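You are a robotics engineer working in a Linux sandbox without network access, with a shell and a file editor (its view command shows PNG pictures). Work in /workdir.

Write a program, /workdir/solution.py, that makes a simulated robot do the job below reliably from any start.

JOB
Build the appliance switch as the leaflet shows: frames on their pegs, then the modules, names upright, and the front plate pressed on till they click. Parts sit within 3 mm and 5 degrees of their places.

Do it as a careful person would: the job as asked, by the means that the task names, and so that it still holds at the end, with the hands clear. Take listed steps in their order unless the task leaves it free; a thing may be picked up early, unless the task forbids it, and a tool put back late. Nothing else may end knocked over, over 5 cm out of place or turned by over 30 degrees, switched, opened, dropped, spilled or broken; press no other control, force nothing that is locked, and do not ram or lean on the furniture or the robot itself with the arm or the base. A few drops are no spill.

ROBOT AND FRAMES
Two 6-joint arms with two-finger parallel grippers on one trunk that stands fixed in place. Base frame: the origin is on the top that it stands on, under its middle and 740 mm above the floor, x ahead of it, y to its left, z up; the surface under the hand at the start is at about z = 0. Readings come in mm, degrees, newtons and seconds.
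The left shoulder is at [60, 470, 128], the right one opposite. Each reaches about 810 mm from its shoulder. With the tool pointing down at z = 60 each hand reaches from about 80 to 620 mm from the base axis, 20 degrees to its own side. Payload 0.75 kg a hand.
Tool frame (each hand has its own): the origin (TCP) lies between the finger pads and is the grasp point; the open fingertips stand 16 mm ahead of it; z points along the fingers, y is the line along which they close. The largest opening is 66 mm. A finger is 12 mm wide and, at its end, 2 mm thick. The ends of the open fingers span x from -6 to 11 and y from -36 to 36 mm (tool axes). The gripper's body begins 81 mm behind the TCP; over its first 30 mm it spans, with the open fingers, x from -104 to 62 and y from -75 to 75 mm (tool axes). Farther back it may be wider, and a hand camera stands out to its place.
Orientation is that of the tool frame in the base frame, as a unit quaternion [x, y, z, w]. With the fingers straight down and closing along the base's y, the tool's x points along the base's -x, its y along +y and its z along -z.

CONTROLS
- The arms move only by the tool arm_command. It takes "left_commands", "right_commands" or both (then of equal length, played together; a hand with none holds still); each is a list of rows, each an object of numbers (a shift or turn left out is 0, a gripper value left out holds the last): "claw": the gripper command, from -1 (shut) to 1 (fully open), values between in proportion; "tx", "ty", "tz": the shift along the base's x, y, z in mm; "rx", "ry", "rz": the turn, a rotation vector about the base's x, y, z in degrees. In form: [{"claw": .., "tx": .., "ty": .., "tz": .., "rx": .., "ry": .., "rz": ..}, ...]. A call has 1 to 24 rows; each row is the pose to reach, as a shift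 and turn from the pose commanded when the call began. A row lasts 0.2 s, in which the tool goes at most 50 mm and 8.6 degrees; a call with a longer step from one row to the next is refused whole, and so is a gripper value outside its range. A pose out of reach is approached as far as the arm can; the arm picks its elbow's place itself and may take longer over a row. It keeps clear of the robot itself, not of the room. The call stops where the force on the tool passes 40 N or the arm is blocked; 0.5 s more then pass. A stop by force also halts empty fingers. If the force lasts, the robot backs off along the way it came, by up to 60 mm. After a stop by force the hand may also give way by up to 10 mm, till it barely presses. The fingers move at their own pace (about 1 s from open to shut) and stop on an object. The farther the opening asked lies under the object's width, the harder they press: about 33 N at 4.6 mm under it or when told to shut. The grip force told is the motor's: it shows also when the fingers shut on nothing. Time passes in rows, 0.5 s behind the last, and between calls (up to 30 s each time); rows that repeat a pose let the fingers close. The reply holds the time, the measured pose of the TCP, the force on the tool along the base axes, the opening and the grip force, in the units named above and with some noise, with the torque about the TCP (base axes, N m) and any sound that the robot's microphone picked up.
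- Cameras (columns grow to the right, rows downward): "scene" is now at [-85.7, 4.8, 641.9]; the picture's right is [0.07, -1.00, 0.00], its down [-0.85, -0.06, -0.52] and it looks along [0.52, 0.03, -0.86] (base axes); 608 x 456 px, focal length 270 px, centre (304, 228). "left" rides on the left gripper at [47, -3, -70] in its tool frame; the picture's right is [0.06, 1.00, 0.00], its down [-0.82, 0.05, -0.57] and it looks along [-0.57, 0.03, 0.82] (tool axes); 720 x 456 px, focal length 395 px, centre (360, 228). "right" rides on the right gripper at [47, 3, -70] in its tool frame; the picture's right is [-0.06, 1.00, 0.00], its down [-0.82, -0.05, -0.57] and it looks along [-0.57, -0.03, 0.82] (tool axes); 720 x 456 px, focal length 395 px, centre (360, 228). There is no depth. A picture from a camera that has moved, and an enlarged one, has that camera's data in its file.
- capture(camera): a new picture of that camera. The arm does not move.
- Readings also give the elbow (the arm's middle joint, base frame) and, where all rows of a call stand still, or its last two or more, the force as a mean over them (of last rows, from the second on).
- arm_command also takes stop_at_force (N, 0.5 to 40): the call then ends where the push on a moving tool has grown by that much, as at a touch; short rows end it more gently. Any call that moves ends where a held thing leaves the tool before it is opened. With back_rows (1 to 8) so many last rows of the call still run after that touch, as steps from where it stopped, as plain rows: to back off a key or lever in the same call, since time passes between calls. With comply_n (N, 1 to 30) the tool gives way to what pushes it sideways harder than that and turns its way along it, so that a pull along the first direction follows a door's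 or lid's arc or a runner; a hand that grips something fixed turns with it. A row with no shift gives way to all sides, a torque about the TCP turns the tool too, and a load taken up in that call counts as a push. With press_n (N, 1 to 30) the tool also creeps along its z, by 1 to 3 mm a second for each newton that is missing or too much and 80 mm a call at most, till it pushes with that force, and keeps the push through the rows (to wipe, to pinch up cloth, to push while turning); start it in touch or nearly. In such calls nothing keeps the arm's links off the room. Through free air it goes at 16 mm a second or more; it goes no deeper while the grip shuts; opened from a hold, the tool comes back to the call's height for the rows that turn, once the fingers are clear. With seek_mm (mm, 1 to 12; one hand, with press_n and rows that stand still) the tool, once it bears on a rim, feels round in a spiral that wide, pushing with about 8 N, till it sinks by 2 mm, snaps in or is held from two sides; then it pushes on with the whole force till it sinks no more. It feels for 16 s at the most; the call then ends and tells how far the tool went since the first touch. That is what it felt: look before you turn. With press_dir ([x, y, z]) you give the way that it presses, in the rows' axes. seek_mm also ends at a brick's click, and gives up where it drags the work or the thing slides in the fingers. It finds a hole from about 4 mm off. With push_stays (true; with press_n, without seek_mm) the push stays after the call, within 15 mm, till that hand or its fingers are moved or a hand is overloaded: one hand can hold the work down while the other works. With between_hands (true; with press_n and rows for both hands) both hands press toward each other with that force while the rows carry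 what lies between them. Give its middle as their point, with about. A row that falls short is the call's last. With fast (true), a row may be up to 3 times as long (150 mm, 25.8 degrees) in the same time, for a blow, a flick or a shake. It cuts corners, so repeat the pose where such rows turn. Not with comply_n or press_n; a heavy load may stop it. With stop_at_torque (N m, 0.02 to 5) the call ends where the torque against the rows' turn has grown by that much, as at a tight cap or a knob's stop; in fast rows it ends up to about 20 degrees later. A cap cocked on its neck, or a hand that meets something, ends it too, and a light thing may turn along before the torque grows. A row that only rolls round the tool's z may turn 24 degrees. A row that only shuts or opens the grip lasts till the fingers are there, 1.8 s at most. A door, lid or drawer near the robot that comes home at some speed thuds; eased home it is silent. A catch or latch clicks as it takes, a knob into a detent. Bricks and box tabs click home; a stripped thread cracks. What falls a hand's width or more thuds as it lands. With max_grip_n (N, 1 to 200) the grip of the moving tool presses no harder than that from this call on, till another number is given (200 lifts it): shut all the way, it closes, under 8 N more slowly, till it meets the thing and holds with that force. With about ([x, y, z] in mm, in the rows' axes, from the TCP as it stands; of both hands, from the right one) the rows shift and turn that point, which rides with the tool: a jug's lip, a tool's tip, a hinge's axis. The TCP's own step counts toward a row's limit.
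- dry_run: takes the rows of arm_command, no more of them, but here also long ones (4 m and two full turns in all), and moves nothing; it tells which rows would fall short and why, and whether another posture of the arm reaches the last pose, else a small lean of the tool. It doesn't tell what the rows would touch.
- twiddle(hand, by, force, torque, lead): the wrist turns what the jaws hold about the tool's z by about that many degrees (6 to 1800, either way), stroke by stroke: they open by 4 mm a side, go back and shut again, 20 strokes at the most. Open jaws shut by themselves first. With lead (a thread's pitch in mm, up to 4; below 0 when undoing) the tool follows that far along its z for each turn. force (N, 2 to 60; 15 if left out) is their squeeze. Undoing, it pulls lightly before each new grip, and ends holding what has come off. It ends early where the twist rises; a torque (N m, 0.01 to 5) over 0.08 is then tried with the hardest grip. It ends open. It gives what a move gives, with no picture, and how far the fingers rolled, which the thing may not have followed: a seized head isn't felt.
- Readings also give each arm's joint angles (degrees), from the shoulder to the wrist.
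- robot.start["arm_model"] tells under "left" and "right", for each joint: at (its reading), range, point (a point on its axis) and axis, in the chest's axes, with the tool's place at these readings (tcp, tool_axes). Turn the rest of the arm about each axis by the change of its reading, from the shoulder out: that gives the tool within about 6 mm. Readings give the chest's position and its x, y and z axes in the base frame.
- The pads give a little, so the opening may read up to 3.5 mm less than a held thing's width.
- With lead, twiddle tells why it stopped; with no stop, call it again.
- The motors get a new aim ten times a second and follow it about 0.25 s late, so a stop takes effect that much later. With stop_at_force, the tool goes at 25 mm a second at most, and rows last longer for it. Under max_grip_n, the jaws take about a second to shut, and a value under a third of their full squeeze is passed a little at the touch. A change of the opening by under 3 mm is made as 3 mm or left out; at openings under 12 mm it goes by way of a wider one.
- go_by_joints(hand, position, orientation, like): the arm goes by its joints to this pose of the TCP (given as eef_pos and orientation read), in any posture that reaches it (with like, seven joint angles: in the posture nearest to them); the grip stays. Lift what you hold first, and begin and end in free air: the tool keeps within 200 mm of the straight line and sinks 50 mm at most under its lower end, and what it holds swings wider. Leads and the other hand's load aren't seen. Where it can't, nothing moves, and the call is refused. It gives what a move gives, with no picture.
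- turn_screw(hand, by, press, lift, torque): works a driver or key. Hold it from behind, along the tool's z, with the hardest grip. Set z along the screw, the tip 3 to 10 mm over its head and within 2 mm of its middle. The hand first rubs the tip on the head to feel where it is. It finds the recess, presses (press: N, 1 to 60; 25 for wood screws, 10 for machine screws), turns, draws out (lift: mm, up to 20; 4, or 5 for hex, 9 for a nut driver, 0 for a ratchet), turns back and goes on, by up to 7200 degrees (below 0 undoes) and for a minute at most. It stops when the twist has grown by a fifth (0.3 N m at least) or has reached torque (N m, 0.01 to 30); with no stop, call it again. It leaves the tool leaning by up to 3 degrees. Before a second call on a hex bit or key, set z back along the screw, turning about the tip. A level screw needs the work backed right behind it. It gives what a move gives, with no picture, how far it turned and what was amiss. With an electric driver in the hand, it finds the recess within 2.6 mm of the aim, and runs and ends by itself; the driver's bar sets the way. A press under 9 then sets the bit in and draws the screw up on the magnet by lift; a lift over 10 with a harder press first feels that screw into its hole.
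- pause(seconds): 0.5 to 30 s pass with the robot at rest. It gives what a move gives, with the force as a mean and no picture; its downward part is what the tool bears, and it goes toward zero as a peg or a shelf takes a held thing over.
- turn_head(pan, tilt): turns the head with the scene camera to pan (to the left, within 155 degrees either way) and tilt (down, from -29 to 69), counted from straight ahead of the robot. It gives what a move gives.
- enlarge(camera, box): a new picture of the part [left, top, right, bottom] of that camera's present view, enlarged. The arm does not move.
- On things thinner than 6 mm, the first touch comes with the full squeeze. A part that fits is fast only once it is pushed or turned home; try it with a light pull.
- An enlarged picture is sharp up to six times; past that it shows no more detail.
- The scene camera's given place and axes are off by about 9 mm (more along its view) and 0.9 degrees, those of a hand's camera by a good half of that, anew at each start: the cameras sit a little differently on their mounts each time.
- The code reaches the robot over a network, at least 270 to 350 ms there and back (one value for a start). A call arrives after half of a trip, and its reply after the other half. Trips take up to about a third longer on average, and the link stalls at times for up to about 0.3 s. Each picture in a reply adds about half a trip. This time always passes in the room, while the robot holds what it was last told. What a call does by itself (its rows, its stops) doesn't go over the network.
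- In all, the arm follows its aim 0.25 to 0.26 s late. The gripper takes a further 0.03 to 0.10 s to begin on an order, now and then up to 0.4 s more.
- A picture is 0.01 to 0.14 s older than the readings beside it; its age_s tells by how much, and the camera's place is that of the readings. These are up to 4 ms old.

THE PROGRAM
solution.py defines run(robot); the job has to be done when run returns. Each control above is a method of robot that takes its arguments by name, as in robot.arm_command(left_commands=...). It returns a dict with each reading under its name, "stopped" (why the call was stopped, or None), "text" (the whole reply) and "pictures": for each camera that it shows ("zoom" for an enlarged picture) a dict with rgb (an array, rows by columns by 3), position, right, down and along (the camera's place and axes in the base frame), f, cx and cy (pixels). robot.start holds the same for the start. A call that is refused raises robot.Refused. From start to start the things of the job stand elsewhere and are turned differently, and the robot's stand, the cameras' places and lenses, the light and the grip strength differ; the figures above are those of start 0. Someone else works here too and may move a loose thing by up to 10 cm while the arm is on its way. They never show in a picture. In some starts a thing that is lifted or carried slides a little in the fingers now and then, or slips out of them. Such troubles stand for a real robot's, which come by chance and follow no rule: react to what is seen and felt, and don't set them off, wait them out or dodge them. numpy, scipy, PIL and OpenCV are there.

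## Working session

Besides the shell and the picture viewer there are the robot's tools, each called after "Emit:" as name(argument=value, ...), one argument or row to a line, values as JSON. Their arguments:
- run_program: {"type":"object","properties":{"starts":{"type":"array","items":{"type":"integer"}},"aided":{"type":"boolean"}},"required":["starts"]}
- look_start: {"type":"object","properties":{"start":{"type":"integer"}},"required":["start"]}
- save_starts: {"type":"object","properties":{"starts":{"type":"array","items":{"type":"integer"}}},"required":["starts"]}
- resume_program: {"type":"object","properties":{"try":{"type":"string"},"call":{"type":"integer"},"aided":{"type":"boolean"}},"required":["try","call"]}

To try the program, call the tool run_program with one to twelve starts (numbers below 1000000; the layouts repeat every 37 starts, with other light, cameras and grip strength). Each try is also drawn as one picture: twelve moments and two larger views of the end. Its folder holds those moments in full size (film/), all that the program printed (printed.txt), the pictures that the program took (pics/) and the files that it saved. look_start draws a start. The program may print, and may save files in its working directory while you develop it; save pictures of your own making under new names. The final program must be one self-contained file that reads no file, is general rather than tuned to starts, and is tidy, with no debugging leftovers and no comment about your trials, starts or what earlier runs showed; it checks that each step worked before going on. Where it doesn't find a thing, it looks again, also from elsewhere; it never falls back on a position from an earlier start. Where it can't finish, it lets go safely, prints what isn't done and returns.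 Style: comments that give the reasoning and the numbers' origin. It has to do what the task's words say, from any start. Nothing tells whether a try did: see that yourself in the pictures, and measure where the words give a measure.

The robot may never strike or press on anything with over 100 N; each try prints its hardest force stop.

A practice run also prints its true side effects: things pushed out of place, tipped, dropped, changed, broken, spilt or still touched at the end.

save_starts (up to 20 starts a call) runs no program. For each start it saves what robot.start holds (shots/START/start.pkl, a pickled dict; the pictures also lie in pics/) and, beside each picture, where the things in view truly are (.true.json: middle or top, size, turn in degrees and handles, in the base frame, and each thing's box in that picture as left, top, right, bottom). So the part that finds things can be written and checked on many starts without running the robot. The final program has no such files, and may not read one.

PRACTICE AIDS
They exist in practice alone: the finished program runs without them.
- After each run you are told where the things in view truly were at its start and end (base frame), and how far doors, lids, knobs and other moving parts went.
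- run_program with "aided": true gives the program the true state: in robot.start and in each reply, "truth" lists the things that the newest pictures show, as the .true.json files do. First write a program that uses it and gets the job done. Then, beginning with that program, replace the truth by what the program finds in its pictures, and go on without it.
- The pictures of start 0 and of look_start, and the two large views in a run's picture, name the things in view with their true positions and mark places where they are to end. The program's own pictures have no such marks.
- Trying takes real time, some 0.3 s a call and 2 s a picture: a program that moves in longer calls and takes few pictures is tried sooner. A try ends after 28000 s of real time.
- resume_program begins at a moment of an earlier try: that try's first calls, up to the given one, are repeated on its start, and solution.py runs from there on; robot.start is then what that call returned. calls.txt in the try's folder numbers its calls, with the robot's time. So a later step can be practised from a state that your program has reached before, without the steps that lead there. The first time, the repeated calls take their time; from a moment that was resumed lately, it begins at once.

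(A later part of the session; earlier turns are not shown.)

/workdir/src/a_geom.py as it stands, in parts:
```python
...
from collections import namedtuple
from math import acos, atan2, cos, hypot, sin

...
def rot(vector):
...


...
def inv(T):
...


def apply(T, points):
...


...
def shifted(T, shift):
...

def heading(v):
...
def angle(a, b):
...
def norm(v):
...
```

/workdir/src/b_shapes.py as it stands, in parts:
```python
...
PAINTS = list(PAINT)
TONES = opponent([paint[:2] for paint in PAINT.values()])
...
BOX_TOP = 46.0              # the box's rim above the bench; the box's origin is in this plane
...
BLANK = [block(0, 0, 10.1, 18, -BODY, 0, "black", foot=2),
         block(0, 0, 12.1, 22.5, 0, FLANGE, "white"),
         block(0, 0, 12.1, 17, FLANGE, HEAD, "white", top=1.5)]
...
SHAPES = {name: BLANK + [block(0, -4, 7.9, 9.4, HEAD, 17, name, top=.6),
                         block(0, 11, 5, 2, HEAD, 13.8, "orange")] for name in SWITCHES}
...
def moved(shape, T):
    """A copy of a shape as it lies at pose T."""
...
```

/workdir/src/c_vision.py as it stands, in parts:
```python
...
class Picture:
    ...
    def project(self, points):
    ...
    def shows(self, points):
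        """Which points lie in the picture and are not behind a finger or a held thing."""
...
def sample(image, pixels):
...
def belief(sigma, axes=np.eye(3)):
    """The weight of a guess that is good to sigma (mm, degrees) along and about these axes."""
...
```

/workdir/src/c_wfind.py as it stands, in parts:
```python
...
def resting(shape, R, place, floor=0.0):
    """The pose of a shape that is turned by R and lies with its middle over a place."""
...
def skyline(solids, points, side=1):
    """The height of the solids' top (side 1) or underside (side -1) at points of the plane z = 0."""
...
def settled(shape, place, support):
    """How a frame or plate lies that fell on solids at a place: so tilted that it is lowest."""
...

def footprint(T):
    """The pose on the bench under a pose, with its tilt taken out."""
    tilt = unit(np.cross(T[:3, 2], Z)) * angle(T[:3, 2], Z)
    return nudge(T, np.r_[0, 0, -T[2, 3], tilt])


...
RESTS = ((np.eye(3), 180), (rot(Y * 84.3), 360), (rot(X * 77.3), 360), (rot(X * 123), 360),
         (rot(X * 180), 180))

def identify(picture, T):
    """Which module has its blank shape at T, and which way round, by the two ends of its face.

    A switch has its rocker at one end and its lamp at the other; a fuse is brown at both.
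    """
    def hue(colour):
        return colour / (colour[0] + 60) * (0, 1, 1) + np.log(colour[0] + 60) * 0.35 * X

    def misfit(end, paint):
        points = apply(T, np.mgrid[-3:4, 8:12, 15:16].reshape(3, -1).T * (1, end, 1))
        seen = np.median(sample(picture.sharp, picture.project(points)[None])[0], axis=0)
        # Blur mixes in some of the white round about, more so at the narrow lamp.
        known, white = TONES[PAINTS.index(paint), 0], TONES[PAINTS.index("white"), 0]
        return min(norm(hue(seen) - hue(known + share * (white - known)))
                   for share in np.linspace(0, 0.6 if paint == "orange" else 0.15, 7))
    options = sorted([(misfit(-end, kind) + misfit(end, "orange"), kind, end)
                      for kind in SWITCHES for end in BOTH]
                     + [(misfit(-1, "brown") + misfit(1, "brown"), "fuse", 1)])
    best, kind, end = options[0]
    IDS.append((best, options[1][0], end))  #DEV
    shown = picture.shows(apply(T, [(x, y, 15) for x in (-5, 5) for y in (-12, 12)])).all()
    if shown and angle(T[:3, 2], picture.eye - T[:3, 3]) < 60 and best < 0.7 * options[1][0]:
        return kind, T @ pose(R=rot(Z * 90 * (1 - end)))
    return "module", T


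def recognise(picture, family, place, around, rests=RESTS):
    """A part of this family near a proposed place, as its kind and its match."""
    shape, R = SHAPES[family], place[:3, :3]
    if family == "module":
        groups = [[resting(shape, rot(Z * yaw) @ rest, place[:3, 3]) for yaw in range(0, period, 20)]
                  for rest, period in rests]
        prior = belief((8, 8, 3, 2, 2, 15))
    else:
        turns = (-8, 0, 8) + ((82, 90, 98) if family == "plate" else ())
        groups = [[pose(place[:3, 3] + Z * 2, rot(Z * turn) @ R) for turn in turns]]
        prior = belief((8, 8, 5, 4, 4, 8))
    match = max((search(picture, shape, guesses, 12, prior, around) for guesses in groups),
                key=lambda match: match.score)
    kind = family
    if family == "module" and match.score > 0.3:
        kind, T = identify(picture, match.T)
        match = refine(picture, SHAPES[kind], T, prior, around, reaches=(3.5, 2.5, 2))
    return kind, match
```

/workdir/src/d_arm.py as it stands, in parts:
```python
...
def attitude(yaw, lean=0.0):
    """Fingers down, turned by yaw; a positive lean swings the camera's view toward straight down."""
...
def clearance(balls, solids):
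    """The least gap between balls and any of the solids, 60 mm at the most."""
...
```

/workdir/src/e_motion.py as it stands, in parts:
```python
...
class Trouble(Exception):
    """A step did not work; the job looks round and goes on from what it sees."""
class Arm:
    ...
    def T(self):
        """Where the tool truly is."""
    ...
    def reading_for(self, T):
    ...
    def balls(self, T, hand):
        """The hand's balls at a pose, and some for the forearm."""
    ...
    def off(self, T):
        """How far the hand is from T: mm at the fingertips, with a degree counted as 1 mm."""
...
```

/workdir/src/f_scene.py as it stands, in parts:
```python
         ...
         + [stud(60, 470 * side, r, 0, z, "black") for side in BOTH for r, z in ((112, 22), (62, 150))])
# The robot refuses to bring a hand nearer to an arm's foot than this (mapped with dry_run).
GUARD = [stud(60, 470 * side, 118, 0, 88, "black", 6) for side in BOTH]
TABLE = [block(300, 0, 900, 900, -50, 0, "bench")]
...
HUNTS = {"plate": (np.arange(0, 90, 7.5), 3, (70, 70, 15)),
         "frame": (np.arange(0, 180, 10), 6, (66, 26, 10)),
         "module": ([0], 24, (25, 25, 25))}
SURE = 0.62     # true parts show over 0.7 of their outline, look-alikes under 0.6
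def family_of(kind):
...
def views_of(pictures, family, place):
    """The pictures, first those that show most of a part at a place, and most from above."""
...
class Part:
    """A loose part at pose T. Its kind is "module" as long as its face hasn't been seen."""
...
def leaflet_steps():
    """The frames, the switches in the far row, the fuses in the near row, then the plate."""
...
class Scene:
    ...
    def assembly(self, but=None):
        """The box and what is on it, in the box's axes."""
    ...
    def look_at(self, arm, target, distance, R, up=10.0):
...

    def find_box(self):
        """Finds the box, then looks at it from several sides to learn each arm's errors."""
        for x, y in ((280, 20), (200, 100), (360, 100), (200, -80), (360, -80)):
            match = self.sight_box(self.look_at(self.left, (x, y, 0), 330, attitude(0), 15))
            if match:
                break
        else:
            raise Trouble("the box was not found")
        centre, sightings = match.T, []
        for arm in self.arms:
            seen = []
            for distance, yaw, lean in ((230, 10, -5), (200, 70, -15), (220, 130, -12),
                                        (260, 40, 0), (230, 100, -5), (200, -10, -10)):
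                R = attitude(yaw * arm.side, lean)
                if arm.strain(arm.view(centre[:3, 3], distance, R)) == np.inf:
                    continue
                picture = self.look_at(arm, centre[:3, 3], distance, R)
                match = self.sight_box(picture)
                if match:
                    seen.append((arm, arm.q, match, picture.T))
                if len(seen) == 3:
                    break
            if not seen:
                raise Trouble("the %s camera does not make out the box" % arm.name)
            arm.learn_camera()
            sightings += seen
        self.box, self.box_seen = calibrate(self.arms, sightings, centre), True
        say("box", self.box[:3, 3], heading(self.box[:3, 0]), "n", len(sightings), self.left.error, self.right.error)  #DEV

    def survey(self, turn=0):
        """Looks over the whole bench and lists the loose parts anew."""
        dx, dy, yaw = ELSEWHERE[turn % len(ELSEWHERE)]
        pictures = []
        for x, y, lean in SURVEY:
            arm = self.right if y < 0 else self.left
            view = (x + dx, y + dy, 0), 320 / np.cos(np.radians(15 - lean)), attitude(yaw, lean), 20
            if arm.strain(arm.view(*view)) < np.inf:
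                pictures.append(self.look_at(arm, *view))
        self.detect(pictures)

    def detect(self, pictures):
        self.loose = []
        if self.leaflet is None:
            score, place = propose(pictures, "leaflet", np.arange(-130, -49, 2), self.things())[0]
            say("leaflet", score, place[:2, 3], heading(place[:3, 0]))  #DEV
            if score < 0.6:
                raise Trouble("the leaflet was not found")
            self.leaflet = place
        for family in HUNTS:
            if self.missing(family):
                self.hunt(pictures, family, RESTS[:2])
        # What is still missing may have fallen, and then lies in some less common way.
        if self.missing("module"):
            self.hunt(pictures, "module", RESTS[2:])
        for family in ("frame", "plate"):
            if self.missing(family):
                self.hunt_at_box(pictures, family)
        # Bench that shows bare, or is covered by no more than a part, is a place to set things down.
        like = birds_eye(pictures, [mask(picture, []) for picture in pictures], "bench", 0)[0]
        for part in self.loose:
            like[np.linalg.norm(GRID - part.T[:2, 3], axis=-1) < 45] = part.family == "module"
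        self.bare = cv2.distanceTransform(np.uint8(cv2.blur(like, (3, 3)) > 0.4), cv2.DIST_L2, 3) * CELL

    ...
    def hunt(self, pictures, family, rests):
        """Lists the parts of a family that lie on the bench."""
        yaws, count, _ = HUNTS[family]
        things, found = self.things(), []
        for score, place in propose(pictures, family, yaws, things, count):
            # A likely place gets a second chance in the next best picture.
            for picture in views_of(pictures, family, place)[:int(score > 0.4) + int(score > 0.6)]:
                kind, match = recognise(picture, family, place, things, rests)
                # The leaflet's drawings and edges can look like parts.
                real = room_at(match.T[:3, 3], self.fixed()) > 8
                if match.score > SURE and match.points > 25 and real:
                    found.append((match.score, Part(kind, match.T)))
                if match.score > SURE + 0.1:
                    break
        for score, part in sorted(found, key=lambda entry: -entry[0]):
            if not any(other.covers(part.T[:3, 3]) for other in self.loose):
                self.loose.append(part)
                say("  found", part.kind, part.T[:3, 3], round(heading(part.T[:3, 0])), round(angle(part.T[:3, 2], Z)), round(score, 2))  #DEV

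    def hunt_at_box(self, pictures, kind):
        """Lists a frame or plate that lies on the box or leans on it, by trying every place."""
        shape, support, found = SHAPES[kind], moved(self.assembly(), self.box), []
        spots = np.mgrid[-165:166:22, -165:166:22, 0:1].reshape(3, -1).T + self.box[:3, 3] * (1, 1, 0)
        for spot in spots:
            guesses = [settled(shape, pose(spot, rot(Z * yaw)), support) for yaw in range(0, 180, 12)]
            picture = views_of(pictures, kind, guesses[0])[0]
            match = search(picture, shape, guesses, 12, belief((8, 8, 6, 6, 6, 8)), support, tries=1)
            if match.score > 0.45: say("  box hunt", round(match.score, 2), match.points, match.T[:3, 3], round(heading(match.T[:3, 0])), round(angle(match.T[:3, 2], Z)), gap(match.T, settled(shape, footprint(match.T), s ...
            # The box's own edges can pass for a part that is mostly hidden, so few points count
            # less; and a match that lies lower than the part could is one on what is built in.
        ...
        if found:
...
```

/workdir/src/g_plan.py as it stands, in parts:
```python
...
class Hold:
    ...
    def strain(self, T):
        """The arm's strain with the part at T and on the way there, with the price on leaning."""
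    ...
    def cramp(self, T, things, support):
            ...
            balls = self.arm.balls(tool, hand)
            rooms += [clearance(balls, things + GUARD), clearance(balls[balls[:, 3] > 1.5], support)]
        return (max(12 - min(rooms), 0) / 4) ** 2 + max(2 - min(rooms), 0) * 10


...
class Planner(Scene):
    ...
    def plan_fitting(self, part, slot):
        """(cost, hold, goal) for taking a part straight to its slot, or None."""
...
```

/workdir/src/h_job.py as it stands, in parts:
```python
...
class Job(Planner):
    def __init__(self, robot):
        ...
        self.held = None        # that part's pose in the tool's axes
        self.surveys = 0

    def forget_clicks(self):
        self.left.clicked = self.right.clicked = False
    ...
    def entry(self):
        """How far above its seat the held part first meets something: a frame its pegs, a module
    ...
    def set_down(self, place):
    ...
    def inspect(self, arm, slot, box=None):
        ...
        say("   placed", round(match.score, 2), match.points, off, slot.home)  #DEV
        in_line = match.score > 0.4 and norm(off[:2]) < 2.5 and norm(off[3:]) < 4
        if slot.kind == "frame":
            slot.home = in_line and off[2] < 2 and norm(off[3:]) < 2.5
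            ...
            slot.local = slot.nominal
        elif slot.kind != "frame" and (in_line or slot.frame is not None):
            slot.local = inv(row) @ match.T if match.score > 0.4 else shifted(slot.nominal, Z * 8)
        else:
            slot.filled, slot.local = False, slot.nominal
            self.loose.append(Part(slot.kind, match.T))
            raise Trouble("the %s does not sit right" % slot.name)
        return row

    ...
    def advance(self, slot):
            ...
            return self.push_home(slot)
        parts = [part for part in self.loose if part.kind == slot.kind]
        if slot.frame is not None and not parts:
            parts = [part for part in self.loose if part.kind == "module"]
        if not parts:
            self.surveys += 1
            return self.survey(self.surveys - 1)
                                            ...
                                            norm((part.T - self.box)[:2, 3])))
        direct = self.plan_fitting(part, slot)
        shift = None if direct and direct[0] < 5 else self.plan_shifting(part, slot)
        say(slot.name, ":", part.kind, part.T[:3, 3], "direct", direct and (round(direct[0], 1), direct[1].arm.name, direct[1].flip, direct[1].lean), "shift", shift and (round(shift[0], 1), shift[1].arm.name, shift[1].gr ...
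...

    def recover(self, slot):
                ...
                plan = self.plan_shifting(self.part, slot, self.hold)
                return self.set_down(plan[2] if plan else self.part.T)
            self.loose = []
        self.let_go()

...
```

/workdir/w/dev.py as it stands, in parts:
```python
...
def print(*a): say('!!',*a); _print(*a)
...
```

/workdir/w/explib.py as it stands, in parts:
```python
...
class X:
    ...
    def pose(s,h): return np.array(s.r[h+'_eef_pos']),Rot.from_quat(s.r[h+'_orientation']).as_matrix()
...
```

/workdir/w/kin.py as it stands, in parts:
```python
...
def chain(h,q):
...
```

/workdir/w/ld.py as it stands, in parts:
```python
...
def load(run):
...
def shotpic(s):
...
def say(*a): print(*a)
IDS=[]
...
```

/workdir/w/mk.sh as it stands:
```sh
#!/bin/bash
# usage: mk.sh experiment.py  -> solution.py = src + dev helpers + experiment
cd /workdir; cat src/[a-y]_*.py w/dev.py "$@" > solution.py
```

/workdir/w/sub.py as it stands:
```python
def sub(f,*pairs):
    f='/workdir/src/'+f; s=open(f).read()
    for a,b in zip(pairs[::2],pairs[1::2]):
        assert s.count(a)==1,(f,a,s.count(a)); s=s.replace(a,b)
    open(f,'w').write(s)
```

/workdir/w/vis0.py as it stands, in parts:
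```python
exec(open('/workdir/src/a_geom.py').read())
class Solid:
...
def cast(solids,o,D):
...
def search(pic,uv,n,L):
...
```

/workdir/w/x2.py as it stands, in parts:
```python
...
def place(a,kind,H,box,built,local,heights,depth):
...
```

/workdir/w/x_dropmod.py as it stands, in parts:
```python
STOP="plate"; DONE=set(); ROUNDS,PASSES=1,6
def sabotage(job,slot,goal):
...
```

View /workdir/w/a.png

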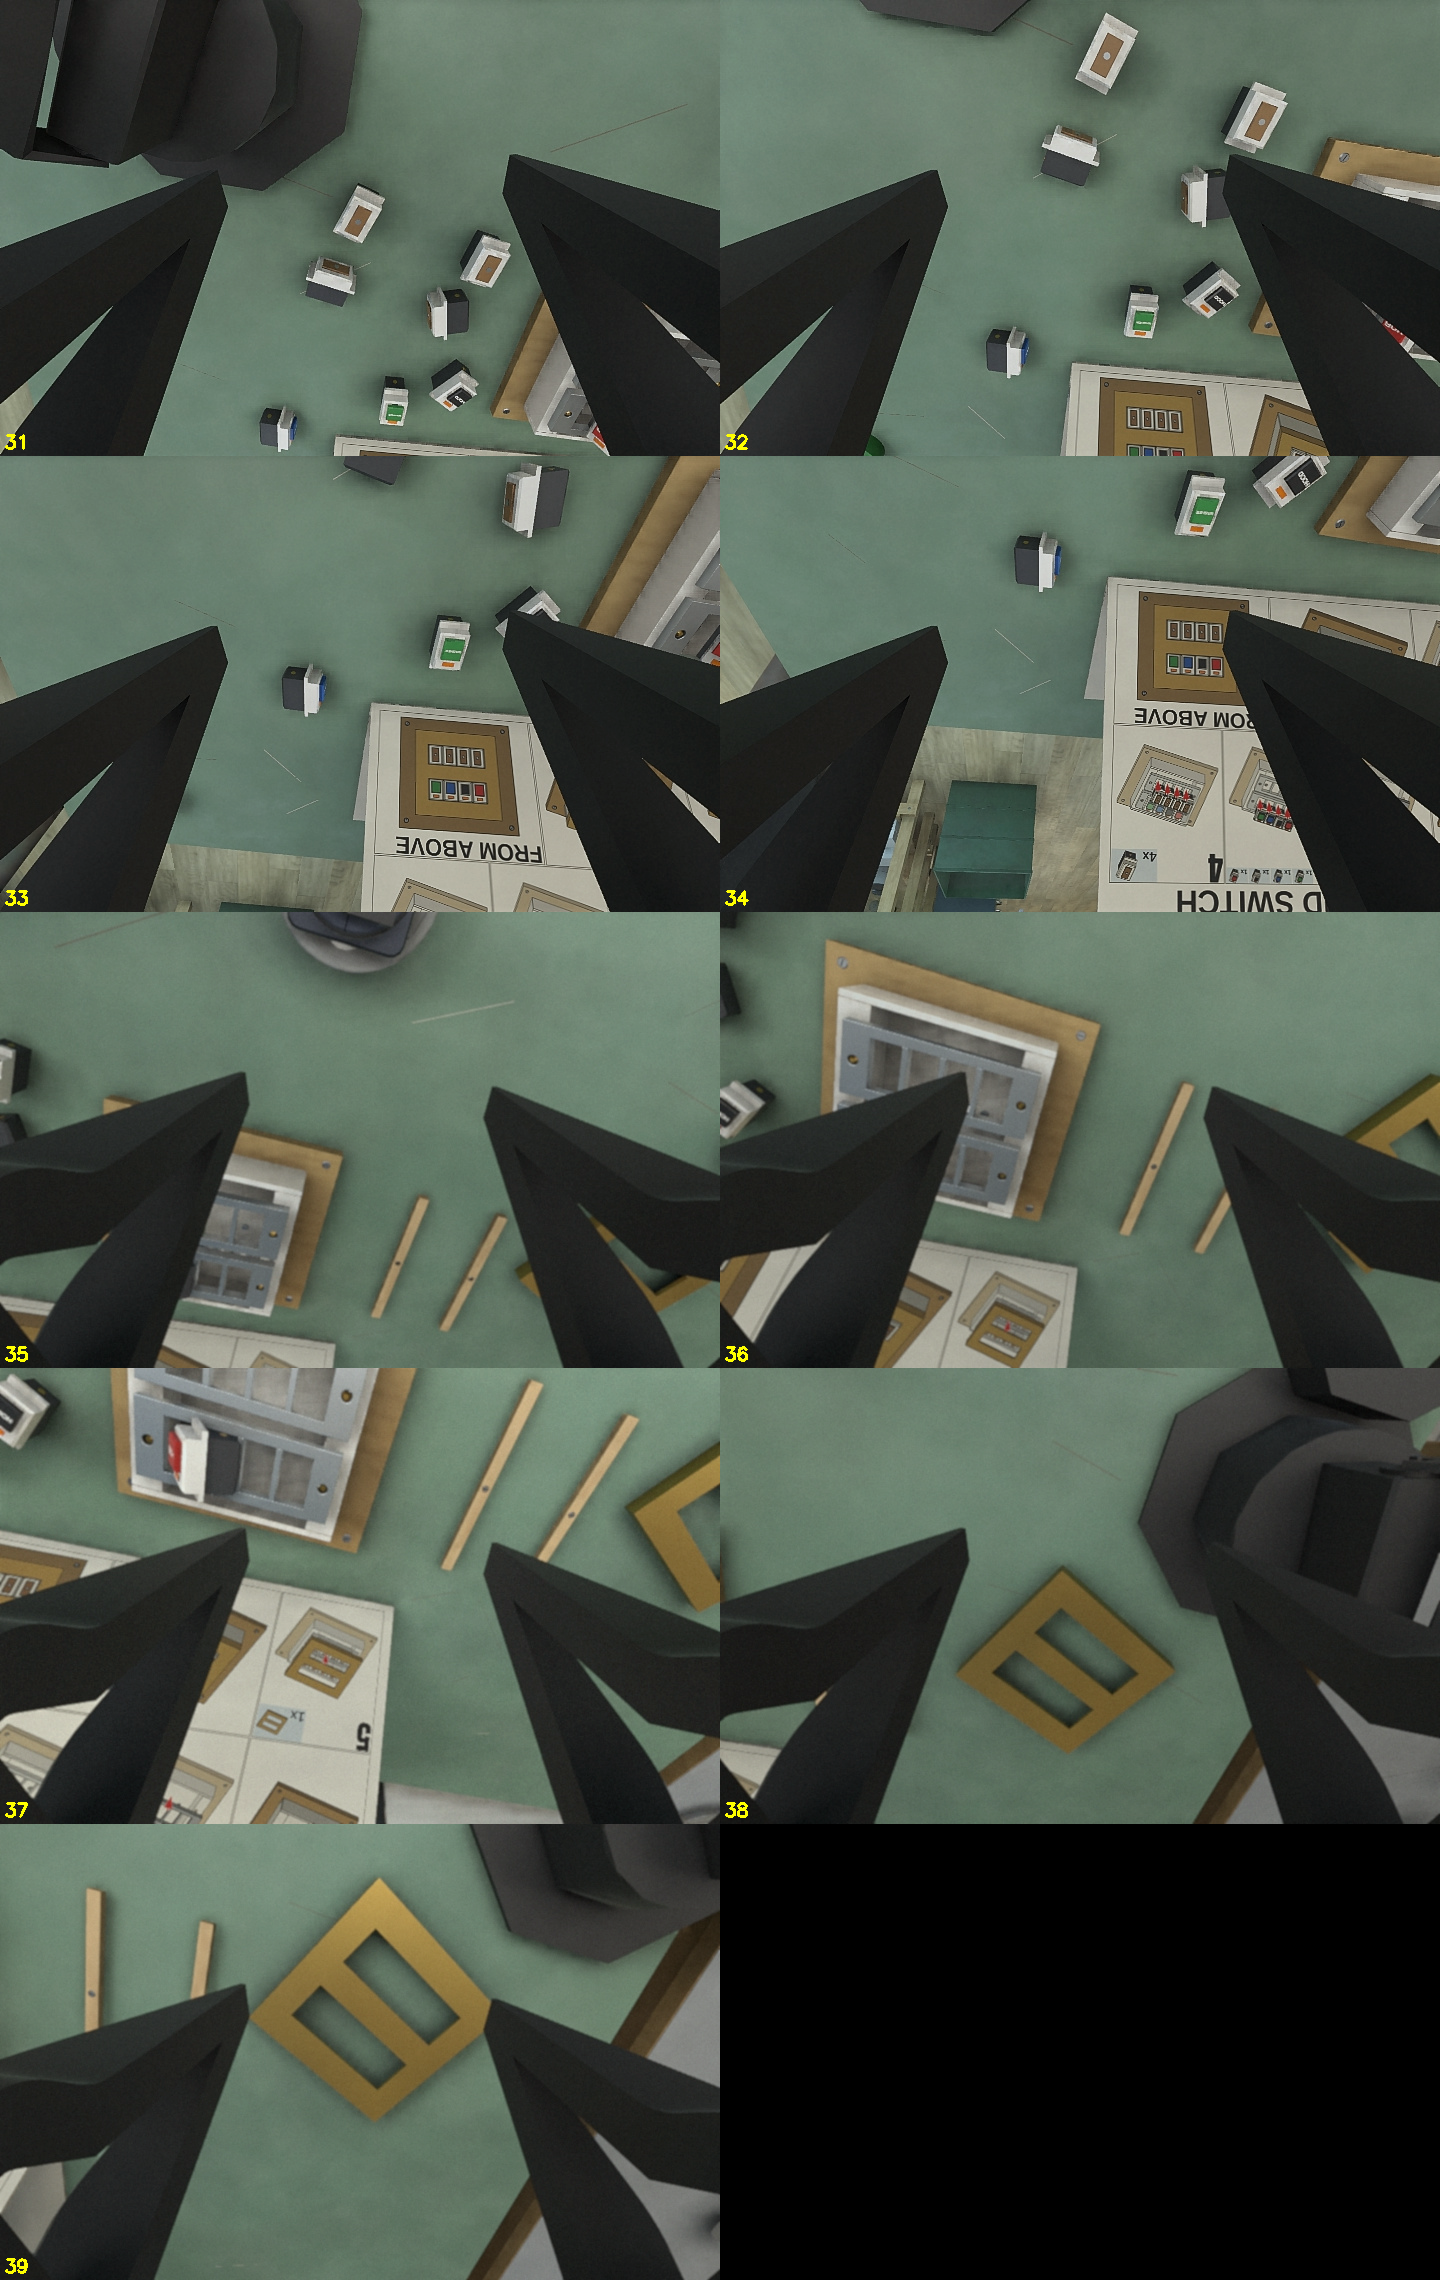

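```bash
cd /workdir; python3 - <<'EOF'
exec(open('/workdir/w/sub.py').read())
sub('c_wfind.py',
'''def footprint(T):
''','''def leeway(solids, support):
    """How far solids could sink before they rest on the support or the bench; below 0 if they are
    sunk into it. A twentieth of their plan is left out, which may overlap a neighbour by error."""
    corners = np.vstack([solid.corners for solid in solids])
    (x0, y0, _), (x1, y1, _) = corners.min(0), corners.max(0)
    plan = np.mgrid[x0:x1:3, y0:y1:3, 0:1].reshape(3, -1).T
    gaps = skyline(solids, plan, -1) - np.maximum(skyline(support, plan), 0)
    return np.percentile(gaps[gaps < 1000], 5)


def footprint(T):
''',
'''def identify(picture, T):
''','''def fallen(family, spot, support):
    """Poses in which a part may lie that fell on the support at a spot."""
    if family != "module":
        return [settled(SHAPES[family], pose(spot, rot(Z * yaw)), support) for yaw in range(0, 180, 12)]
    tipped = rot(Y * 55), 360       # with an edge of its foot in a window
    poses = [resting(BLANK, rot(Z * yaw) @ rest, spot)
             for rest, period in RESTS[:3] + (tipped,) for yaw in range(0, period, 20)]
    return [shifted(T, -Z * leeway(moved(BLANK, T), support)) for T in poses]


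def identify(picture, T):
''')
s=open('src/f_scene.py').read()
a=s.index('    def hunt_at_box(')
s=s[:a]+'''    def hunt_at_box(self, pictures, family):
        """Lists a part that lies on the box or leans on it, by trying every place."""
        shape, support, found = SHAPES[family], moved(self.assembly(), self.box), []
        reach, plenty = (110, 100) if family == "module" else (165, 250)
        for offset in np.mgrid[-reach:reach + 1:22, -reach:reach + 1:22, 0:1].reshape(3, -1).T:
            guesses = fallen(family, self.box[:3, 3] * (1, 1, 0) + offset, support)
            picture = views_of(pictures, family, guesses[0])[0]
            match = search(picture, shape, guesses, 12, belief((8, 8, 6, 8, 8, 8)), support, tries=2)
            # The box's own edges can pass for a part that is mostly hidden, so few points count
            # less; and a match that is sunk into the assembly is one on what is built in.
            merit = match.score * min(match.points / plenty, 1) ** 0.5
            if merit > 0.4: say("  box hunt", round(merit, 2), match.points, match.T[:3, 3], round(heading(match.T[:3, 0])), round(angle(match.T[:3, 2], Z)), round(leeway(moved(shape, match.T), support), 1))  #DEV
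            if merit > 0.45 and -6 < leeway(moved(shape, match.T), support) < 10:
                found.append((merit, Part(family, match.T)))
        self.enlist([max(found, key=cost_of)] if found else [])
'''
open('src/f_scene.py','w').write(s)
sub('f_scene.py',
'''                if match.score > SURE + 0.1:
                    break
        for score, part in sorted(found, key=lambda entry: -entry[0]):
''','''                if match.score > SURE + 0.1:
                    break
        self.enlist(found)

    def enlist(self, found):
        """Adds (score, part) finds to the loose parts; of several at one place, the best."""
        for score, part in sorted(found, key=lambda entry: -entry[0]):
''',
'''        self.enlist([max(found, key=cost_of)] if found else [])
''','''        self.enlist(found)
''')
EOF
cat > w/t45.py <<'EOF'
exec(open('/workdir/w/ld.py').read())
# run, first shot, last shot, filled slots, family
L=load(sys.argv[1]); S=Planner.__new__(Planner); S.slots=leaflet_steps(); S.loose=[]; S.box=L['box']; S.leaflet=L['leaflet']
for i in eval(sys.argv[3]): S.slots[i].filled=S.slots[i].home=True
pics=[shotpic(L['shots'][i]) for i in eval(sys.argv[2])]
print(sys.argv[1:],'box',S.box[:3,3])
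t0=time.time(); S.hunt_at_box(pics,sys.argv[4]); print(time.time()-t0)
EOF
(python3 w/t45.py 023_start64 "range(31,40)" "[0,1]" module > w/o1.txt &  python3 w/t45.py 023_start62 "range(35,44)" "[0,1]" module > w/o2.txt; wait); sort -k3 -r w/o1.txt | head -24; sort -k3 -r w/o2.txt | head -24
```

```text
  found module [315.21 -79.92  69.89] -91 58 0.66
  found module [313.13 -23.87  70.59] -90 69 0.51
  found module [300.06  -0.52  75.83] 90 4 0.65
  found module [231.36   1.22  73.13] 90 13 0.7
  box hunt 0.7 100 [231.36   1.22  73.13] 90 13 -1.8
  box hunt 0.66 88 [315.21 -79.92  69.89] -91 58 4.9
  box hunt 0.65 102 [300.06  -0.52  75.83] 90 4 -0.4
  box hunt 0.51 88 [301.54 -88.94  66.86] 88 13 -9.9
  box hunt 0.51 105 [313.13 -23.87  70.59] -90 69 -2.0
  box hunt 0.44 110 [299.18 -23.4   80.99] 89 6 4.3
  box hunt 0.43 96 [207.54 -24.47  57.47] -177 58 -7.1
['023_start64', 'range(31,40)', '[0,1]', 'module'] box [289.25 -59.41  46.  ]
67.69395589828491
  found module [282.85 -30.24  80.64] 88 3 0.84
  found module [193.15  21.51  73.28] 0 6 0.55
  found module [192.82 -12.09  77.83] 0 6 0.72
  box hunt 0.84 110 [282.85 -30.24  80.64] 88 3 4.4
  box hunt 0.72 91 [192.82 -12.09  77.83] 0 6 1.4
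  box hunt 0.66 88 [226.86  45.33  63.07] 90 13 -14.2
  box hunt 0.64 85 [194.04   9.37  65.11] 0 6 -11.3
  box hunt 0.6 113 [193.65 -34.45  69.41] 0 12 -8.0
  box hunt 0.57 109 [193.86 -53.9   68.92] 1 6 -7.6
  box hunt 0.56 66 [186.83  47.33  54.39] 90 12 -22.5
  box hunt 0.55 80 [193.15  21.51  73.28] 0 6 -3.2
  box hunt 0.51 58 [254.89  32.74  67.26] -1 8 -9.2
  box hunt 0.5 77 [202.47 -20.67  84.39] 90 4 8.6
  box hunt 0.46 73 [176.25 -54.3   67.65] 1 4 -7.8
  box hunt 0.46 46 [176.02 -27.59  64.58] 0 5 -10.8
  box hunt 0.46 104 [291.12 -30.26  75.89] -82 71 1.8
  box hunt 0.44 40 [176.27  15.17  61.31] 0 3 -14.2
  box hunt 0.42 72 [298.27  -1.26  67.57] -19 80 1.2
  box hunt 0.42 68 [157.25   7.43  66.96] 5 60 13.2
  box hunt 0.42 28 [271.44 -67.64  57.98] 90 10 -18.8
  box hunt 0.4 90 [296.27  31.33  63.94] -179 61 -0.7
  box hunt 0.4 90 [240.87  45.14  75.24] 89 10 -2.2
['023_start62', 'range(35,44)', '[0,1]', 'module'] box [239.36 -11.56  46.  ]
67.63873434066772
```

```bash
cd /workdir; python3 - <<'EOF'
exec(open('/workdir/w/sub.py').read())
sub('c_wfind.py',
'''def recognise(picture''','''def shows_body(picture, T, around):
    """Whether a fair share of the black body of a module at T is in view, and is black."""
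    points = apply(T, np.mgrid[-8:9:4, -16:17:4, -18:-3:4].reshape(3, -1).T)
    paint = cast(moved(BLANK, T) + around, picture.eye, points - picture.eye)[1]
    seen = (paint == PAINTS.index("black")) & picture.shows(points)
    bright = sample(picture.sharp, picture.project(points)[None])[0, :, 0]
    return seen.mean() > 0.25 and np.percentile(bright[seen], 75) < 1.5 * TONES[paint[seen][0], 0, 0]


def recognise(picture''')
sub('f_scene.py',
'''            if merit > 0.45 and -6 < leeway(moved(shape, match.T), support) < 10:
                found.append((merit, Part(family, match.T)))
''','''            if merit < 0.45 or not -6 < leeway(moved(shape, match.T), support) < 10:
                continue
            # A white module's outline is also found in the white box, so its colours must show.
            kind, T = identify(picture, match.T) if family == "module" else (family, match.T)
            if kind != "module" or shows_body(picture, T, support):
                found.append((merit, Part(kind, T)))
''')
EOF
run(){ python3 w/t45.py "$@" | grep -v 'box hunt'; }
(run 023_start64 "range(31,40)" "[0,1]" module > w/o1.txt &  run 023_start62 "range(35,44)" "[0,1]" module > w/o2.txt; wait; run 023_start63 "range(31,41)" "[0,1]" module >> w/o1.txt &  run 023_start66 "range(31,41)" "[0,1]" module >> w/o2.txt; wait;  run 023_start66 "range(68,78)" "[0,1,3]" module >> w/o1.txt &  run 023_start63 "range(131,141)" "[0,1,5,6]" module >> w/o2.txt; wait); cat w/o1.txt w/o2.txt
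```

```text
['023_start64', 'range(31,40)', '[0,1]', 'module'] box [289.25 -59.41  46.  ]
  found black [231.36   1.22  73.13] 90 13 0.7
  found module [315.21 -79.92  69.89] -91 58 0.66
67.64700055122375
['023_start63', 'range(31,41)', '[0,1]', 'module'] box [290.8  -61.04  46.  ]
  found module [328.74 -87.83  76.44] 95 0 0.62
  found black [247.8  -48.86  74.22] 9 76 0.57
61.35513877868652
['023_start66', 'range(68,78)', '[0,1,3]', 'module'] box [286.24  38.16  46.  ]
  found blue [312.82  11.37  69.12] -90 59 0.68
  found red [400.81  61.44  16.84] -13 74 0.67
63.14412999153137
['023_start62', 'range(35,44)', '[0,1]', 'module'] box [239.36 -11.56  46.  ]
  found red [282.85 -30.24  80.64] -92 3 0.84
67.21938753128052
['023_start66', 'range(31,41)', '[0,1]', 'module'] box [286.24  38.16  46.  ]
  found red [398.74  60.05  18.79] -10 74 0.57
  found fuse [306.83 -38.02  76.9 ] 90 6 0.49
  found fuse [206.46  60.5   59.92] 178 61 0.48
61.41051411628723
['023_start63', 'range(131,141)', '[0,1,5,6]', 'module'] box [290.8  -61.04  46.  ]
  found module [257.31 -71.16  67.22] 99 85 0.78
  found module [307.59 -47.2   67.06] 179 84 0.71
  found black [ 226.77 -130.8    70.26] 180 4 0.64
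  found black [225.07   9.16  67.3 ] 0 6 0.58
  found module [256.37 -43.57  87.04] 68 94 0.53
  found module [ 256.46 -110.99   69.55] -71 64 0.51
  found black [ 339.68 -106.22   84.62] 180 60 0.48
59.83878540992737
```

```bash
cd /workdir; cat > w/t46.py <<'EOF'
exec(open('/workdir/w/ld.py').read())
vals=[]
for run in ('021_start59','021_start60','021_start61','021_start66','021_start69','021_start70','019_start52','019_start55','019_start57','018_start43'):
    L=load(run)
    for s in L['shots']:
        for tag,sh,T,sc in s['fits']:
            if tag=='part' and len(sh)==5 and sc>0.6 and angle(T[:3,2],Z)<30:
                k,_=identify(shotpic(s),T); vals.append((k,)+IDS[-1][:2])
for k in set(v[0] for v in vals): print(k,np.percentile([v[1] for v in vals if v[0]==k],[0,50,90,100]))
for run,shots,fill,c,h,t in (('023_start64',range(31,40),[0,1],(231.36,1.22,73.13),90,0),('023_start63',range(131,141),[],(226.77,-130.8,70.26),180,0),('023_start63',range(131,141),[],(225.07,9.16,67.3),0,0),('023_start66',range(31,41),[],(306.83,-38.02,76.9),90,0),('023_start62',range(35,44),[],(282.85,-30.24,80.64),-92,0)):
    L=load(run); T=pose(c,rot(Z*h)); p=views_of([shotpic(L['shots'][i]) for i in shots],'module',T)[0]; print(identify(p,T)[0],IDS[-1])
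EOF
python3 w/t46.py
```

```text
green [0.05 0.09 0.1  0.13]
module [0.27 0.27 0.27 0.27]
fuse [0.03 0.09 0.15 0.2 ]
blue [0.05 0.07 0.12 0.15]
black [0.08 0.12 0.13 0.13]
red [0.04 0.08 0.1  0.1 ]
module (0.37670682162778085, 0.4340692784201476, 1)
black (0.35620209819446863, 0.5261439501876748, 1)
black (0.3519408912845177, 0.5271835572435674, 1)
fuse (0.11552476409579415, 0.5136649732616949, 1)
red (0.09033575476316086, 0.7131431336906386, 1)
```

```bash
cd /workdir; python3 - <<'EOF'
exec(open('/workdir/w/sub.py').read())
sub('c_wfind.py',
'''    if shown and angle(T[:3, 2], picture.eye - T[:3, 3]) < 60 and best < 0.7 * options[1][0]:
''','''    clear = best < min(0.7 * options[1][0], 0.28)    # true faces are off by up to 0.2, grey by 0.35
    if shown and clear and angle(T[:3, 2], picture.eye - T[:3, 3]) < 60:
''')
sub('g_plan.py',
'''            rooms += [clearance(balls, things + GUARD), clearance(balls[balls[:, 3] > 1.5], support)]
''','''            as_read = self.arm.balls(chain(self.arm.side, self.arm.reading_for(tool))[0], hand)
            rooms += [clearance(balls, things), clearance(balls[balls[:, 3] > 1.5], support),
                      clearance(as_read, GUARD)]
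''')
sub('f_scene.py',
'''# The robot refuses to bring a hand nearer to an arm's foot than this (mapped with dry_run).
''','''# The robot keeps a hand, by its readings, out of this space round each foot (mapped with dry_run).
''',
'''    def find_box(self):
''','''    def views_of_box(self, arm, centre):
        """Close pictures of the box, one by one, from several sides and heights."""
        for distance, yaw, lean in ((230, 10, -5), (200, 70, -15), (220, 130, -12),
                                    (260, 40, 0), (230, 100, -5), (200, -10, -10)):
            view = centre[:3, 3], distance, attitude(yaw * arm.side, lean)
            if arm.strain(arm.view(*view)) < np.inf:
                yield self.look_at(arm, *view)

    def find_box(self):
''',
'''            for distance, yaw, lean in ((230, 10, -5), (200, 70, -15), (220, 130, -12),
                                        (260, 40, 0), (230, 100, -5), (200, -10, -10)):
                R = attitude(yaw * arm.side, lean)
                if arm.strain(arm.view(centre[:3, 3], distance, R)) == np.inf:
                    continue
                picture = self.look_at(arm, centre[:3, 3], distance, R)
                match''','''            for picture in self.views_of_box(arm, centre):
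                match''',
'''        self.detect(pictures)

''','''        self.detect(pictures)
        missing = [family for family in HUNTS if self.missing(family)]
        if missing and turn > 0:
            for arm in self.arms:
                pictures += islice(self.views_of_box(arm, self.box), turn % 2, 3, 2 - turn % 2)
            for family in missing:
                self.hunt_at_box(pictures, family)

''',
'''        for family in ("frame", "plate"):
            if self.missing(family):
                self.hunt_at_box(pictures, family)
''','',
'''        reach, plenty = (110, 100) if family == "module" else (165, 250)
''','''        reach, plenty, least = (110, 100, 0.55) if family == "module" else (165, 250, 0.45)
''',
'''if merit < 0.45 or''','''if merit < least or''',
'''                found.append((merit, Part(kind, T)))
        self.enlist(found)
''','''                found.append((merit, Part(kind, T)))
        for entry in sorted(found, key=lambda entry: -entry[0]):
            if self.missing(family):
                self.enlist([entry])
''')
s=open('src/f_scene.py').read().replace("islice(self.views_of_box(arm, self.box), turn % 2, 3, 2 - turn % 2)","islice(self.views_of_box(arm, self.box), 2)"); open('src/f_scene.py','w').write(s)
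sub('a_geom.py','from math import','from itertools import islice\nfrom math import')
sub('h_job.py',
'''        self.surveys = 0
''','''        self.surveys = 0
        self.dropped = False    # whether a part has ever got away from the fingers
''',
'''        parts = [part for part in self.loose if part.kind == slot.kind]
        if slot.frame is not None and not parts:
            parts = [part for part in self.loose if part.kind == "module"]
        if not parts:
''','''        # What lies on the box has to go first; a module of unknown kind may turn out to be the one.
        family = family_of(slot.kind)
        parts = [part for part in self.loose if part.family == family]
        parts = ([part for part in parts if part.T[2, 3] > BOX_TOP]
                 or [part for part in parts if part.kind == slot.kind]
                 or [part for part in parts if part.kind == "module"])
        # Nothing more is fitted while a dropped part may lie unseen in the way.
        if not parts or self.dropped and self.missing(family):
''',
'''        direct = self.plan_fitting(part, slot)
''','''        direct = self.plan_fitting(part, slot) if part.kind in (slot.kind, "module") else None
''',
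'''                return self.set_down(plan[2] if plan else self.part.T)
            self.loose = []
''','''                return self.set_down(plan[2] if plan else self.part.T)
            self.loose, self.dropped = [], True
''',
'''        in_line = match.score > 0.4 and norm(off[:2]) < 2.5 and norm(off[3:]) < 4
''','''        aside, tilt = (2.5, 4) if slot.frame is None else (5, 15)   # a module may lean in its window
        seen = match.score > 0.4
        in_line = seen and norm(off[:2]) < aside and norm(off[3:]) < tilt
''',
'''        elif slot.kind != "frame" and (in_line or slot.frame is not None):
            slot.local = inv(row) @ match.T if match.score > 0.4 else shifted(slot.nominal, Z * 8)
        else:
            slot.filled, slot.local = False, slot.nominal
            self.loose.append(Part(slot.kind, match.T))
            raise Trouble("the %s does not sit right" % slot.name)
''','''        elif slot.kind != "frame" and in_line:
            slot.local = inv(row) @ match.T
        elif slot.frame is not None and not seen and len(slot.tried) < 2:
            slot.local = shifted(slot.nominal, Z * 8)   # where modules come to rest before the click
        else:
            slot.filled, slot.local, slot.tried, self.dropped = False, slot.nominal, [], True
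            if seen:
                self.loose.append(Part(slot.kind, match.T))
            raise Trouble("the %s does not sit right" % slot.name)
''')
EOF
sed -n '/def survey/,/def missing/p' src/f_scene.py; sed -i 's/ROUNDS,PASSES=1,6/ROUNDS,PASSES=1,10/' w/x_dropmod.py; bash w/mk.sh w/x_dropmod.py; python3 -c "import solution"
```

```text
    def survey(self, turn=0):
        """Looks over the whole bench and lists the loose parts anew."""
        dx, dy, yaw = ELSEWHERE[turn % len(ELSEWHERE)]
        pictures = []
        for x, y, lean in SURVEY:
            arm = self.right if y < 0 else self.left
            view = (x + dx, y + dy, 0), 320 / np.cos(np.radians(15 - lean)), attitude(yaw, lean), 20
            if arm.strain(arm.view(*view)) < np.inf:
                pictures.append(self.look_at(arm, *view))
        self.detect(pictures)
        missing = [family for family in HUNTS if self.missing(family)]
        if missing and turn > 0:
            for arm in self.arms:
                pictures += islice(self.views_of_box(arm, self.box), 2)
            for family in missing:
                self.hunt_at_box(pictures, family)

    def detect(self, pictures):
        self.loose = []
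        if self.leaflet is None:
            score, place = propose(pictures, "leaflet", np.arange(-130, -49, 2), self.things())[0]
            say("leaflet", score, place[:2, 3], heading(place[:3, 0]))  #DEV
            if score < 0.6:
                raise Trouble("the leaflet was not found")
            self.leaflet = place
        for family in HUNTS:
            if self.missing(family):
                self.hunt(pictures, family, RESTS[:2])
        # What is still missing may have fallen, and then lies in some less common way.
        if self.missing("module"):
            self.hunt(pictures, "module", RESTS[2:])
        # Bench that shows bare, or is covered by no more than a part, is a place to set things down.
        like = birds_eye(pictures, [mask(picture, []) for picture in pictures], "bench", 0)[0]
        for part in self.loose:
            like[np.linalg.norm(GRID - part.T[:2, 3], axis=-1) < 45] = part.family == "module"
        self.bare = cv2.distanceTransform(np.uint8(cv2.blur(like, (3, 3)) > 0.4), cv2.DIST_L2, 3) * CELL

    def missing(self, family):
```

Emit:
run_program(
  starts=[62,63,64,66],
  aided=true,
)

```text
start 62: the program ran to its end; ended at 1579 s after 753 calls; force stops 0; side effects: none; picture: runs/024_start62/film.png
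truly, at the start (base frame, mm): grid frame middle [134.0, 241.0, 4.0], turned -100.0 degrees; grid frame middle [261.0, 270.0, 11.0], turned -97.0 degrees; red switch module middle [327.0, -287.0, 12.0], turned 112.0 degrees; fuse module middle [234.0, -180.0, 18.0], turned -92.0 degrees; black switch module middle [350.0, -171.0, 20.0], turned -75.0 degrees; fuse module middle [122.0, -148.0, 18.0], turned -109.0 degrees; blue switch module middle [209.0, -401.0, 20.0], turned -78.0 degrees; fuse module middle [200.0, -246.0, 18.0], turned -96.0 degrees; green switch module middle [281.0, -225.0, 20.0], turned -104.0 degrees; fuse module middle [212.0, -312.0, 12.0], turned -133.0 degrees; brass front plate middle [329.0, 471.0, 8.0], turned 138.0 degrees; grid switch leaflet middle [542.0, -85.0, 133.0], turned -79.0 degrees
truly, at the end (base frame, mm): grid frame middle [270.0, -10.0, 50.0], turned -90.0 degrees; grid frame middle [210.0, -10.0, 50.0], turned -90.0 degrees; red switch module middle [271.0, 28.0, 52.0], turned -90.0 degrees; fuse module middle [210.0, 27.0, 51.0], turned -90.0 degrees; black switch module middle [271.0, 3.0, 52.0], turned -90.0 degrees; fuse module middle [210.0, 2.0, 51.0], turned -90.0 degrees; blue switch module middle [270.0, -23.0, 52.0], turned -90.0 degrees; fuse module middle [210.0, -23.0, 51.0], turned -90.0 degrees; green switch module middle [270.0, -48.0, 52.0], turned -90.0 degrees; fuse module middle [209.0, -48.0, 51.0], turned 90.0 degrees; brass front plate middle [329.0, 471.0, 8.0], turned 138.0 degrees; insulating tape middle [590.0, -510.0, 10.0], turned -90.0 degrees
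near frame: the frame is no longer where it was
red switch: test drop
blue switch: test drop
fuse 1: test drop
fuse 3: test drop
Not done: front plate

start 63: the program ran to its end; ended at 2060 s after 898 calls; force stops 0; side effects: none; picture: runs/024_start63/film.png
truly, at the start (base frame, mm): grid frame middle [145.0, 99.0, 4.0], turned -86.0 degrees; grid frame middle [293.0, 149.0, 12.0], turned -87.0 degrees; red switch module middle [377.0, -352.0, 20.0], turned -77.0 degrees; fuse module middle [235.0, -196.0, 12.0], turned 87.0 degrees; black switch module middle [344.0, -202.0, 20.0], turned -84.0 degrees; fuse module middle [153.0, -225.0, 18.0], turned -91.0 degrees; blue switch module middle [337.0, -413.0, 12.0], turned -101.0 degrees; fuse module middle [298.0, -278.0, 18.0], turned -61.0 degrees; green switch module middle [379.0, -281.0, 20.0], turned -104.0 degrees; fuse module middle [206.0, -348.0, 18.0], turned -115.0 degrees; brass front plate middle [333.0, 387.0, 8.0], turned -128.0 degrees; grid switch leaflet middle [560.0, -95.0, 133.0], turned -103.0 degrees; insulating tape middle [640.0, -560.0, 10.0], turned -90.0 degrees
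truly, at the end (base frame, mm): grid frame middle [259.0, -60.0, 50.0], turned -90.0 degrees; grid frame middle [319.0, -60.0, 50.0], turned -90.0 degrees; red switch module middle [319.0, -23.0, 52.0], turned -90.0 degrees; fuse module middle [259.0, -22.0, 51.0], turned 90.0 degrees; black switch module middle [319.0, -48.0, 52.0], turned -90.0 degrees; fuse module middle [259.0, -47.0, 51.0], turned -90.0 degrees; blue switch module middle [242.0, -273.0, 12.0], turned 143.0 degrees; fuse module middle [259.0, -73.0, 51.0], turned 90.0 degrees; green switch module middle [319.0, -97.0, 52.0], turned -90.0 degrees; fuse module middle [259.0, -97.0, 51.0], turned -90.0 degrees; brass front plate middle [333.0, 387.0, 8.0], turned -128.0 degrees; valve actuator middle [265.0, 825.0, 26.0], turned -90.0 degrees
far frame: the left arm stopped: stopped in row 5 (left hand): the held thing left the tool; the commanded pose is now the measured one
near frame: the right arm stopped: stopped in row 7 (right hand): the held thing left the tool; the commanded pose is now the measured one
near frame: no hold was found for the frame
near frame: the frame is no longer where it was
red switch: test drop
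blue switch: a module's face is not made out
blue switch: the module is no longer where it was
blue switch: test drop
fuse 1: test drop
fuse 3: test drop
Not done: blue switch, front plate

start 64: the program ran to its end; ended at 2391 s after 1115 calls; force stops 10, the hardest at 53 N; side effects: none; picture: runs/024_start64/film.png
truly, at the start (base frame, mm): grid frame middle [150.0, 96.0, 4.0], turned -109.0 degrees; grid frame middle [314.0, 147.0, 12.0], turned -90.0 degrees; red switch module middle [337.0, -354.0, 20.0], turned -75.0 degrees; fuse module middle [188.0, -233.0, 18.0], turned -100.0 degrees; black switch module middle [339.0, -219.0, 20.0], turned -123.0 degrees; fuse module middle [255.0, -246.0, 12.0], turned 105.0 degrees; blue switch module middle [448.0, -393.0, 12.0], turned -85.0 degrees; fuse module middle [164.0, -346.0, 18.0], turned -108.0 degrees; green switch module middle [373.0, -275.0, 20.0], turned -87.0 degrees; fuse module middle [240.0, -360.0, 12.0], turned -11.0 degrees; brass front plate middle [253.0, 348.0, 8.0], turned 62.0 degrees; grid switch leaflet middle [543.0, -111.0, 133.0], turned -87.0 degrees; insulating tape middle [640.0, -560.0, 10.0], turned -90.0 degrees
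truly, at the end (base frame, mm): grid frame middle [260.0, -60.0, 50.0], turned -90.0 degrees; grid frame middle [321.0, -60.0, 50.0], turned -90.0 degrees; red switch module middle [163.0, 273.0, 12.0], turned 83.0 degrees; fuse module middle [261.0, -22.0, 51.0], turned -90.0 degrees; black switch module middle [321.0, -47.0, 52.0], turned -90.0 degrees; fuse module middle [284.0, -65.0, 75.0], turned 88.0 degrees; blue switch module middle [321.0, -72.0, 52.0], turned -90.0 degrees; fuse module middle [261.0, -97.0, 51.0], turned -90.0 degrees; green switch module middle [321.0, -97.0, 52.0], turned -90.0 degrees; fuse module middle [260.0, -48.0, 50.0], turned -89.0 degrees; brass front plate middle [253.0, 348.0, 8.0], turned 62.0 degrees
red switch: test drop
black switch: the right arm stopped: stopped in row 1 (right hand): the force on the tool passed its limit at 40 N (the readings are from after the stop); the commanded pose is now the measured one
black switch: the right arm stopped: stopped in row 1 (right hand): the force on the tool passed its limit at 40 N (the readings are from after the stop); the commanded pose is now the measured one
black switch: the right arm stopped: stopped in row 9 (right hand): the force on the tool passed its limit at 40 N (the readings are from after the stop); the commanded pose is now the measured one
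black switch: the right arm stopped: stopped in row 9 (right hand): the force on the tool passed its limit at 41 N (the readings are from after the stop); the commanded pose is now the measured one
blue switch: test drop
fuse 1: test drop
fuse 2: the fingers shut to 44 mm, not 34
fuse 3: test drop
fuse 3: the right arm stopped: stopped in row 6 (right hand): the force on the tool passed its limit at 46 N (the readings are from after the stop); the commanded pose is now the measured one
fuse 3: the right arm stopped: stopped in row 3 (right hand): the force on the tool passed its limit at 44 N (the readings are from after the stop); the commanded pose is now the measured one
fuse 3: the right arm stopped: stopped in row 3 (right hand): the force on the tool passed its limit at 43 N (the readings are from after the stop); the commanded pose is now the measured one
fuse 3: the right arm stopped: stopped in row 2 (right hand): the force on the tool passed its limit at 45 N (the readings are from after the stop); the commanded pose is now the measured one
fuse 3: the right arm stopped: stopped in row 6 (right hand): the force on the tool passed its limit at 53 N (the readings are from after the stop); the commanded pose is now the measured one
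fuse 3: the right arm stopped: stopped in row 3 (right hand): the force on the tool passed its limit at 46 N (the readings are from after the stop); the commanded pose is now the measured one
Not done: red switch, fuse 3, front plate

start 66: the program ran to its end; ended at 1897 s after 870 calls; force stops 0; side effects: none; picture: runs/024_start66/film.png
truly, at the start (base frame, mm): grid frame middle [151.0, 262.0, 4.0], turned -91.0 degrees; grid frame middle [345.0, 265.0, 12.0], turned -90.0 degrees; red switch module middle [332.0, -230.0, 20.0], turned -79.0 degrees; fuse module middle [251.0, -101.0, 18.0], turned -75.0 degrees; black switch module middle [348.0, -110.0, 12.0], turned 21.0 degrees; fuse module middle [175.0, -99.0, 18.0], turned -100.0 degrees; blue switch module middle [449.0, -317.0, 20.0], turned -76.0 degrees; fuse module middle [227.0, -199.0, 18.0], turned -68.0 degrees; green switch module middle [354.0, -179.0, 20.0], turned -88.0 degrees; fuse module middle [298.0, -341.0, 18.0], turned -118.0 degrees; brass front plate middle [301.0, 455.0, 8.0], turned 118.0 degrees; grid switch leaflet middle [518.0, -41.0, 133.0], turned -93.0 degrees
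truly, at the end (base frame, mm): grid frame middle [260.0, 40.0, 50.0], turned -90.0 degrees; grid frame middle [320.0, 40.0, 50.0], turned -90.0 degrees; red switch module middle [319.0, 77.0, 52.0], turned -90.0 degrees; fuse module middle [260.0, 3.0, 51.0], turned -90.0 degrees; black switch module middle [319.0, 53.0, 52.0], turned -90.0 degrees; fuse module middle [261.0, 27.0, 51.0], turned 90.0 degrees; blue switch module middle [319.0, 28.0, 52.0], turned -90.0 degrees; fuse module middle [260.0, 77.0, 51.0], turned -90.0 degrees; green switch module middle [320.0, 3.0, 52.0], turned -90.0 degrees; fuse module middle [261.0, 52.0, 51.0], turned -90.0 degrees; brass front plate middle [301.0, 455.0, 8.0], turned 118.0 degrees
red switch: test drop
blue switch: test drop
fuse 1: test drop
fuse 3: test drop
fuse 3: the fuse is no longer where it was
fuse 3: the fuse is no longer where it was
Not done: front plate
```

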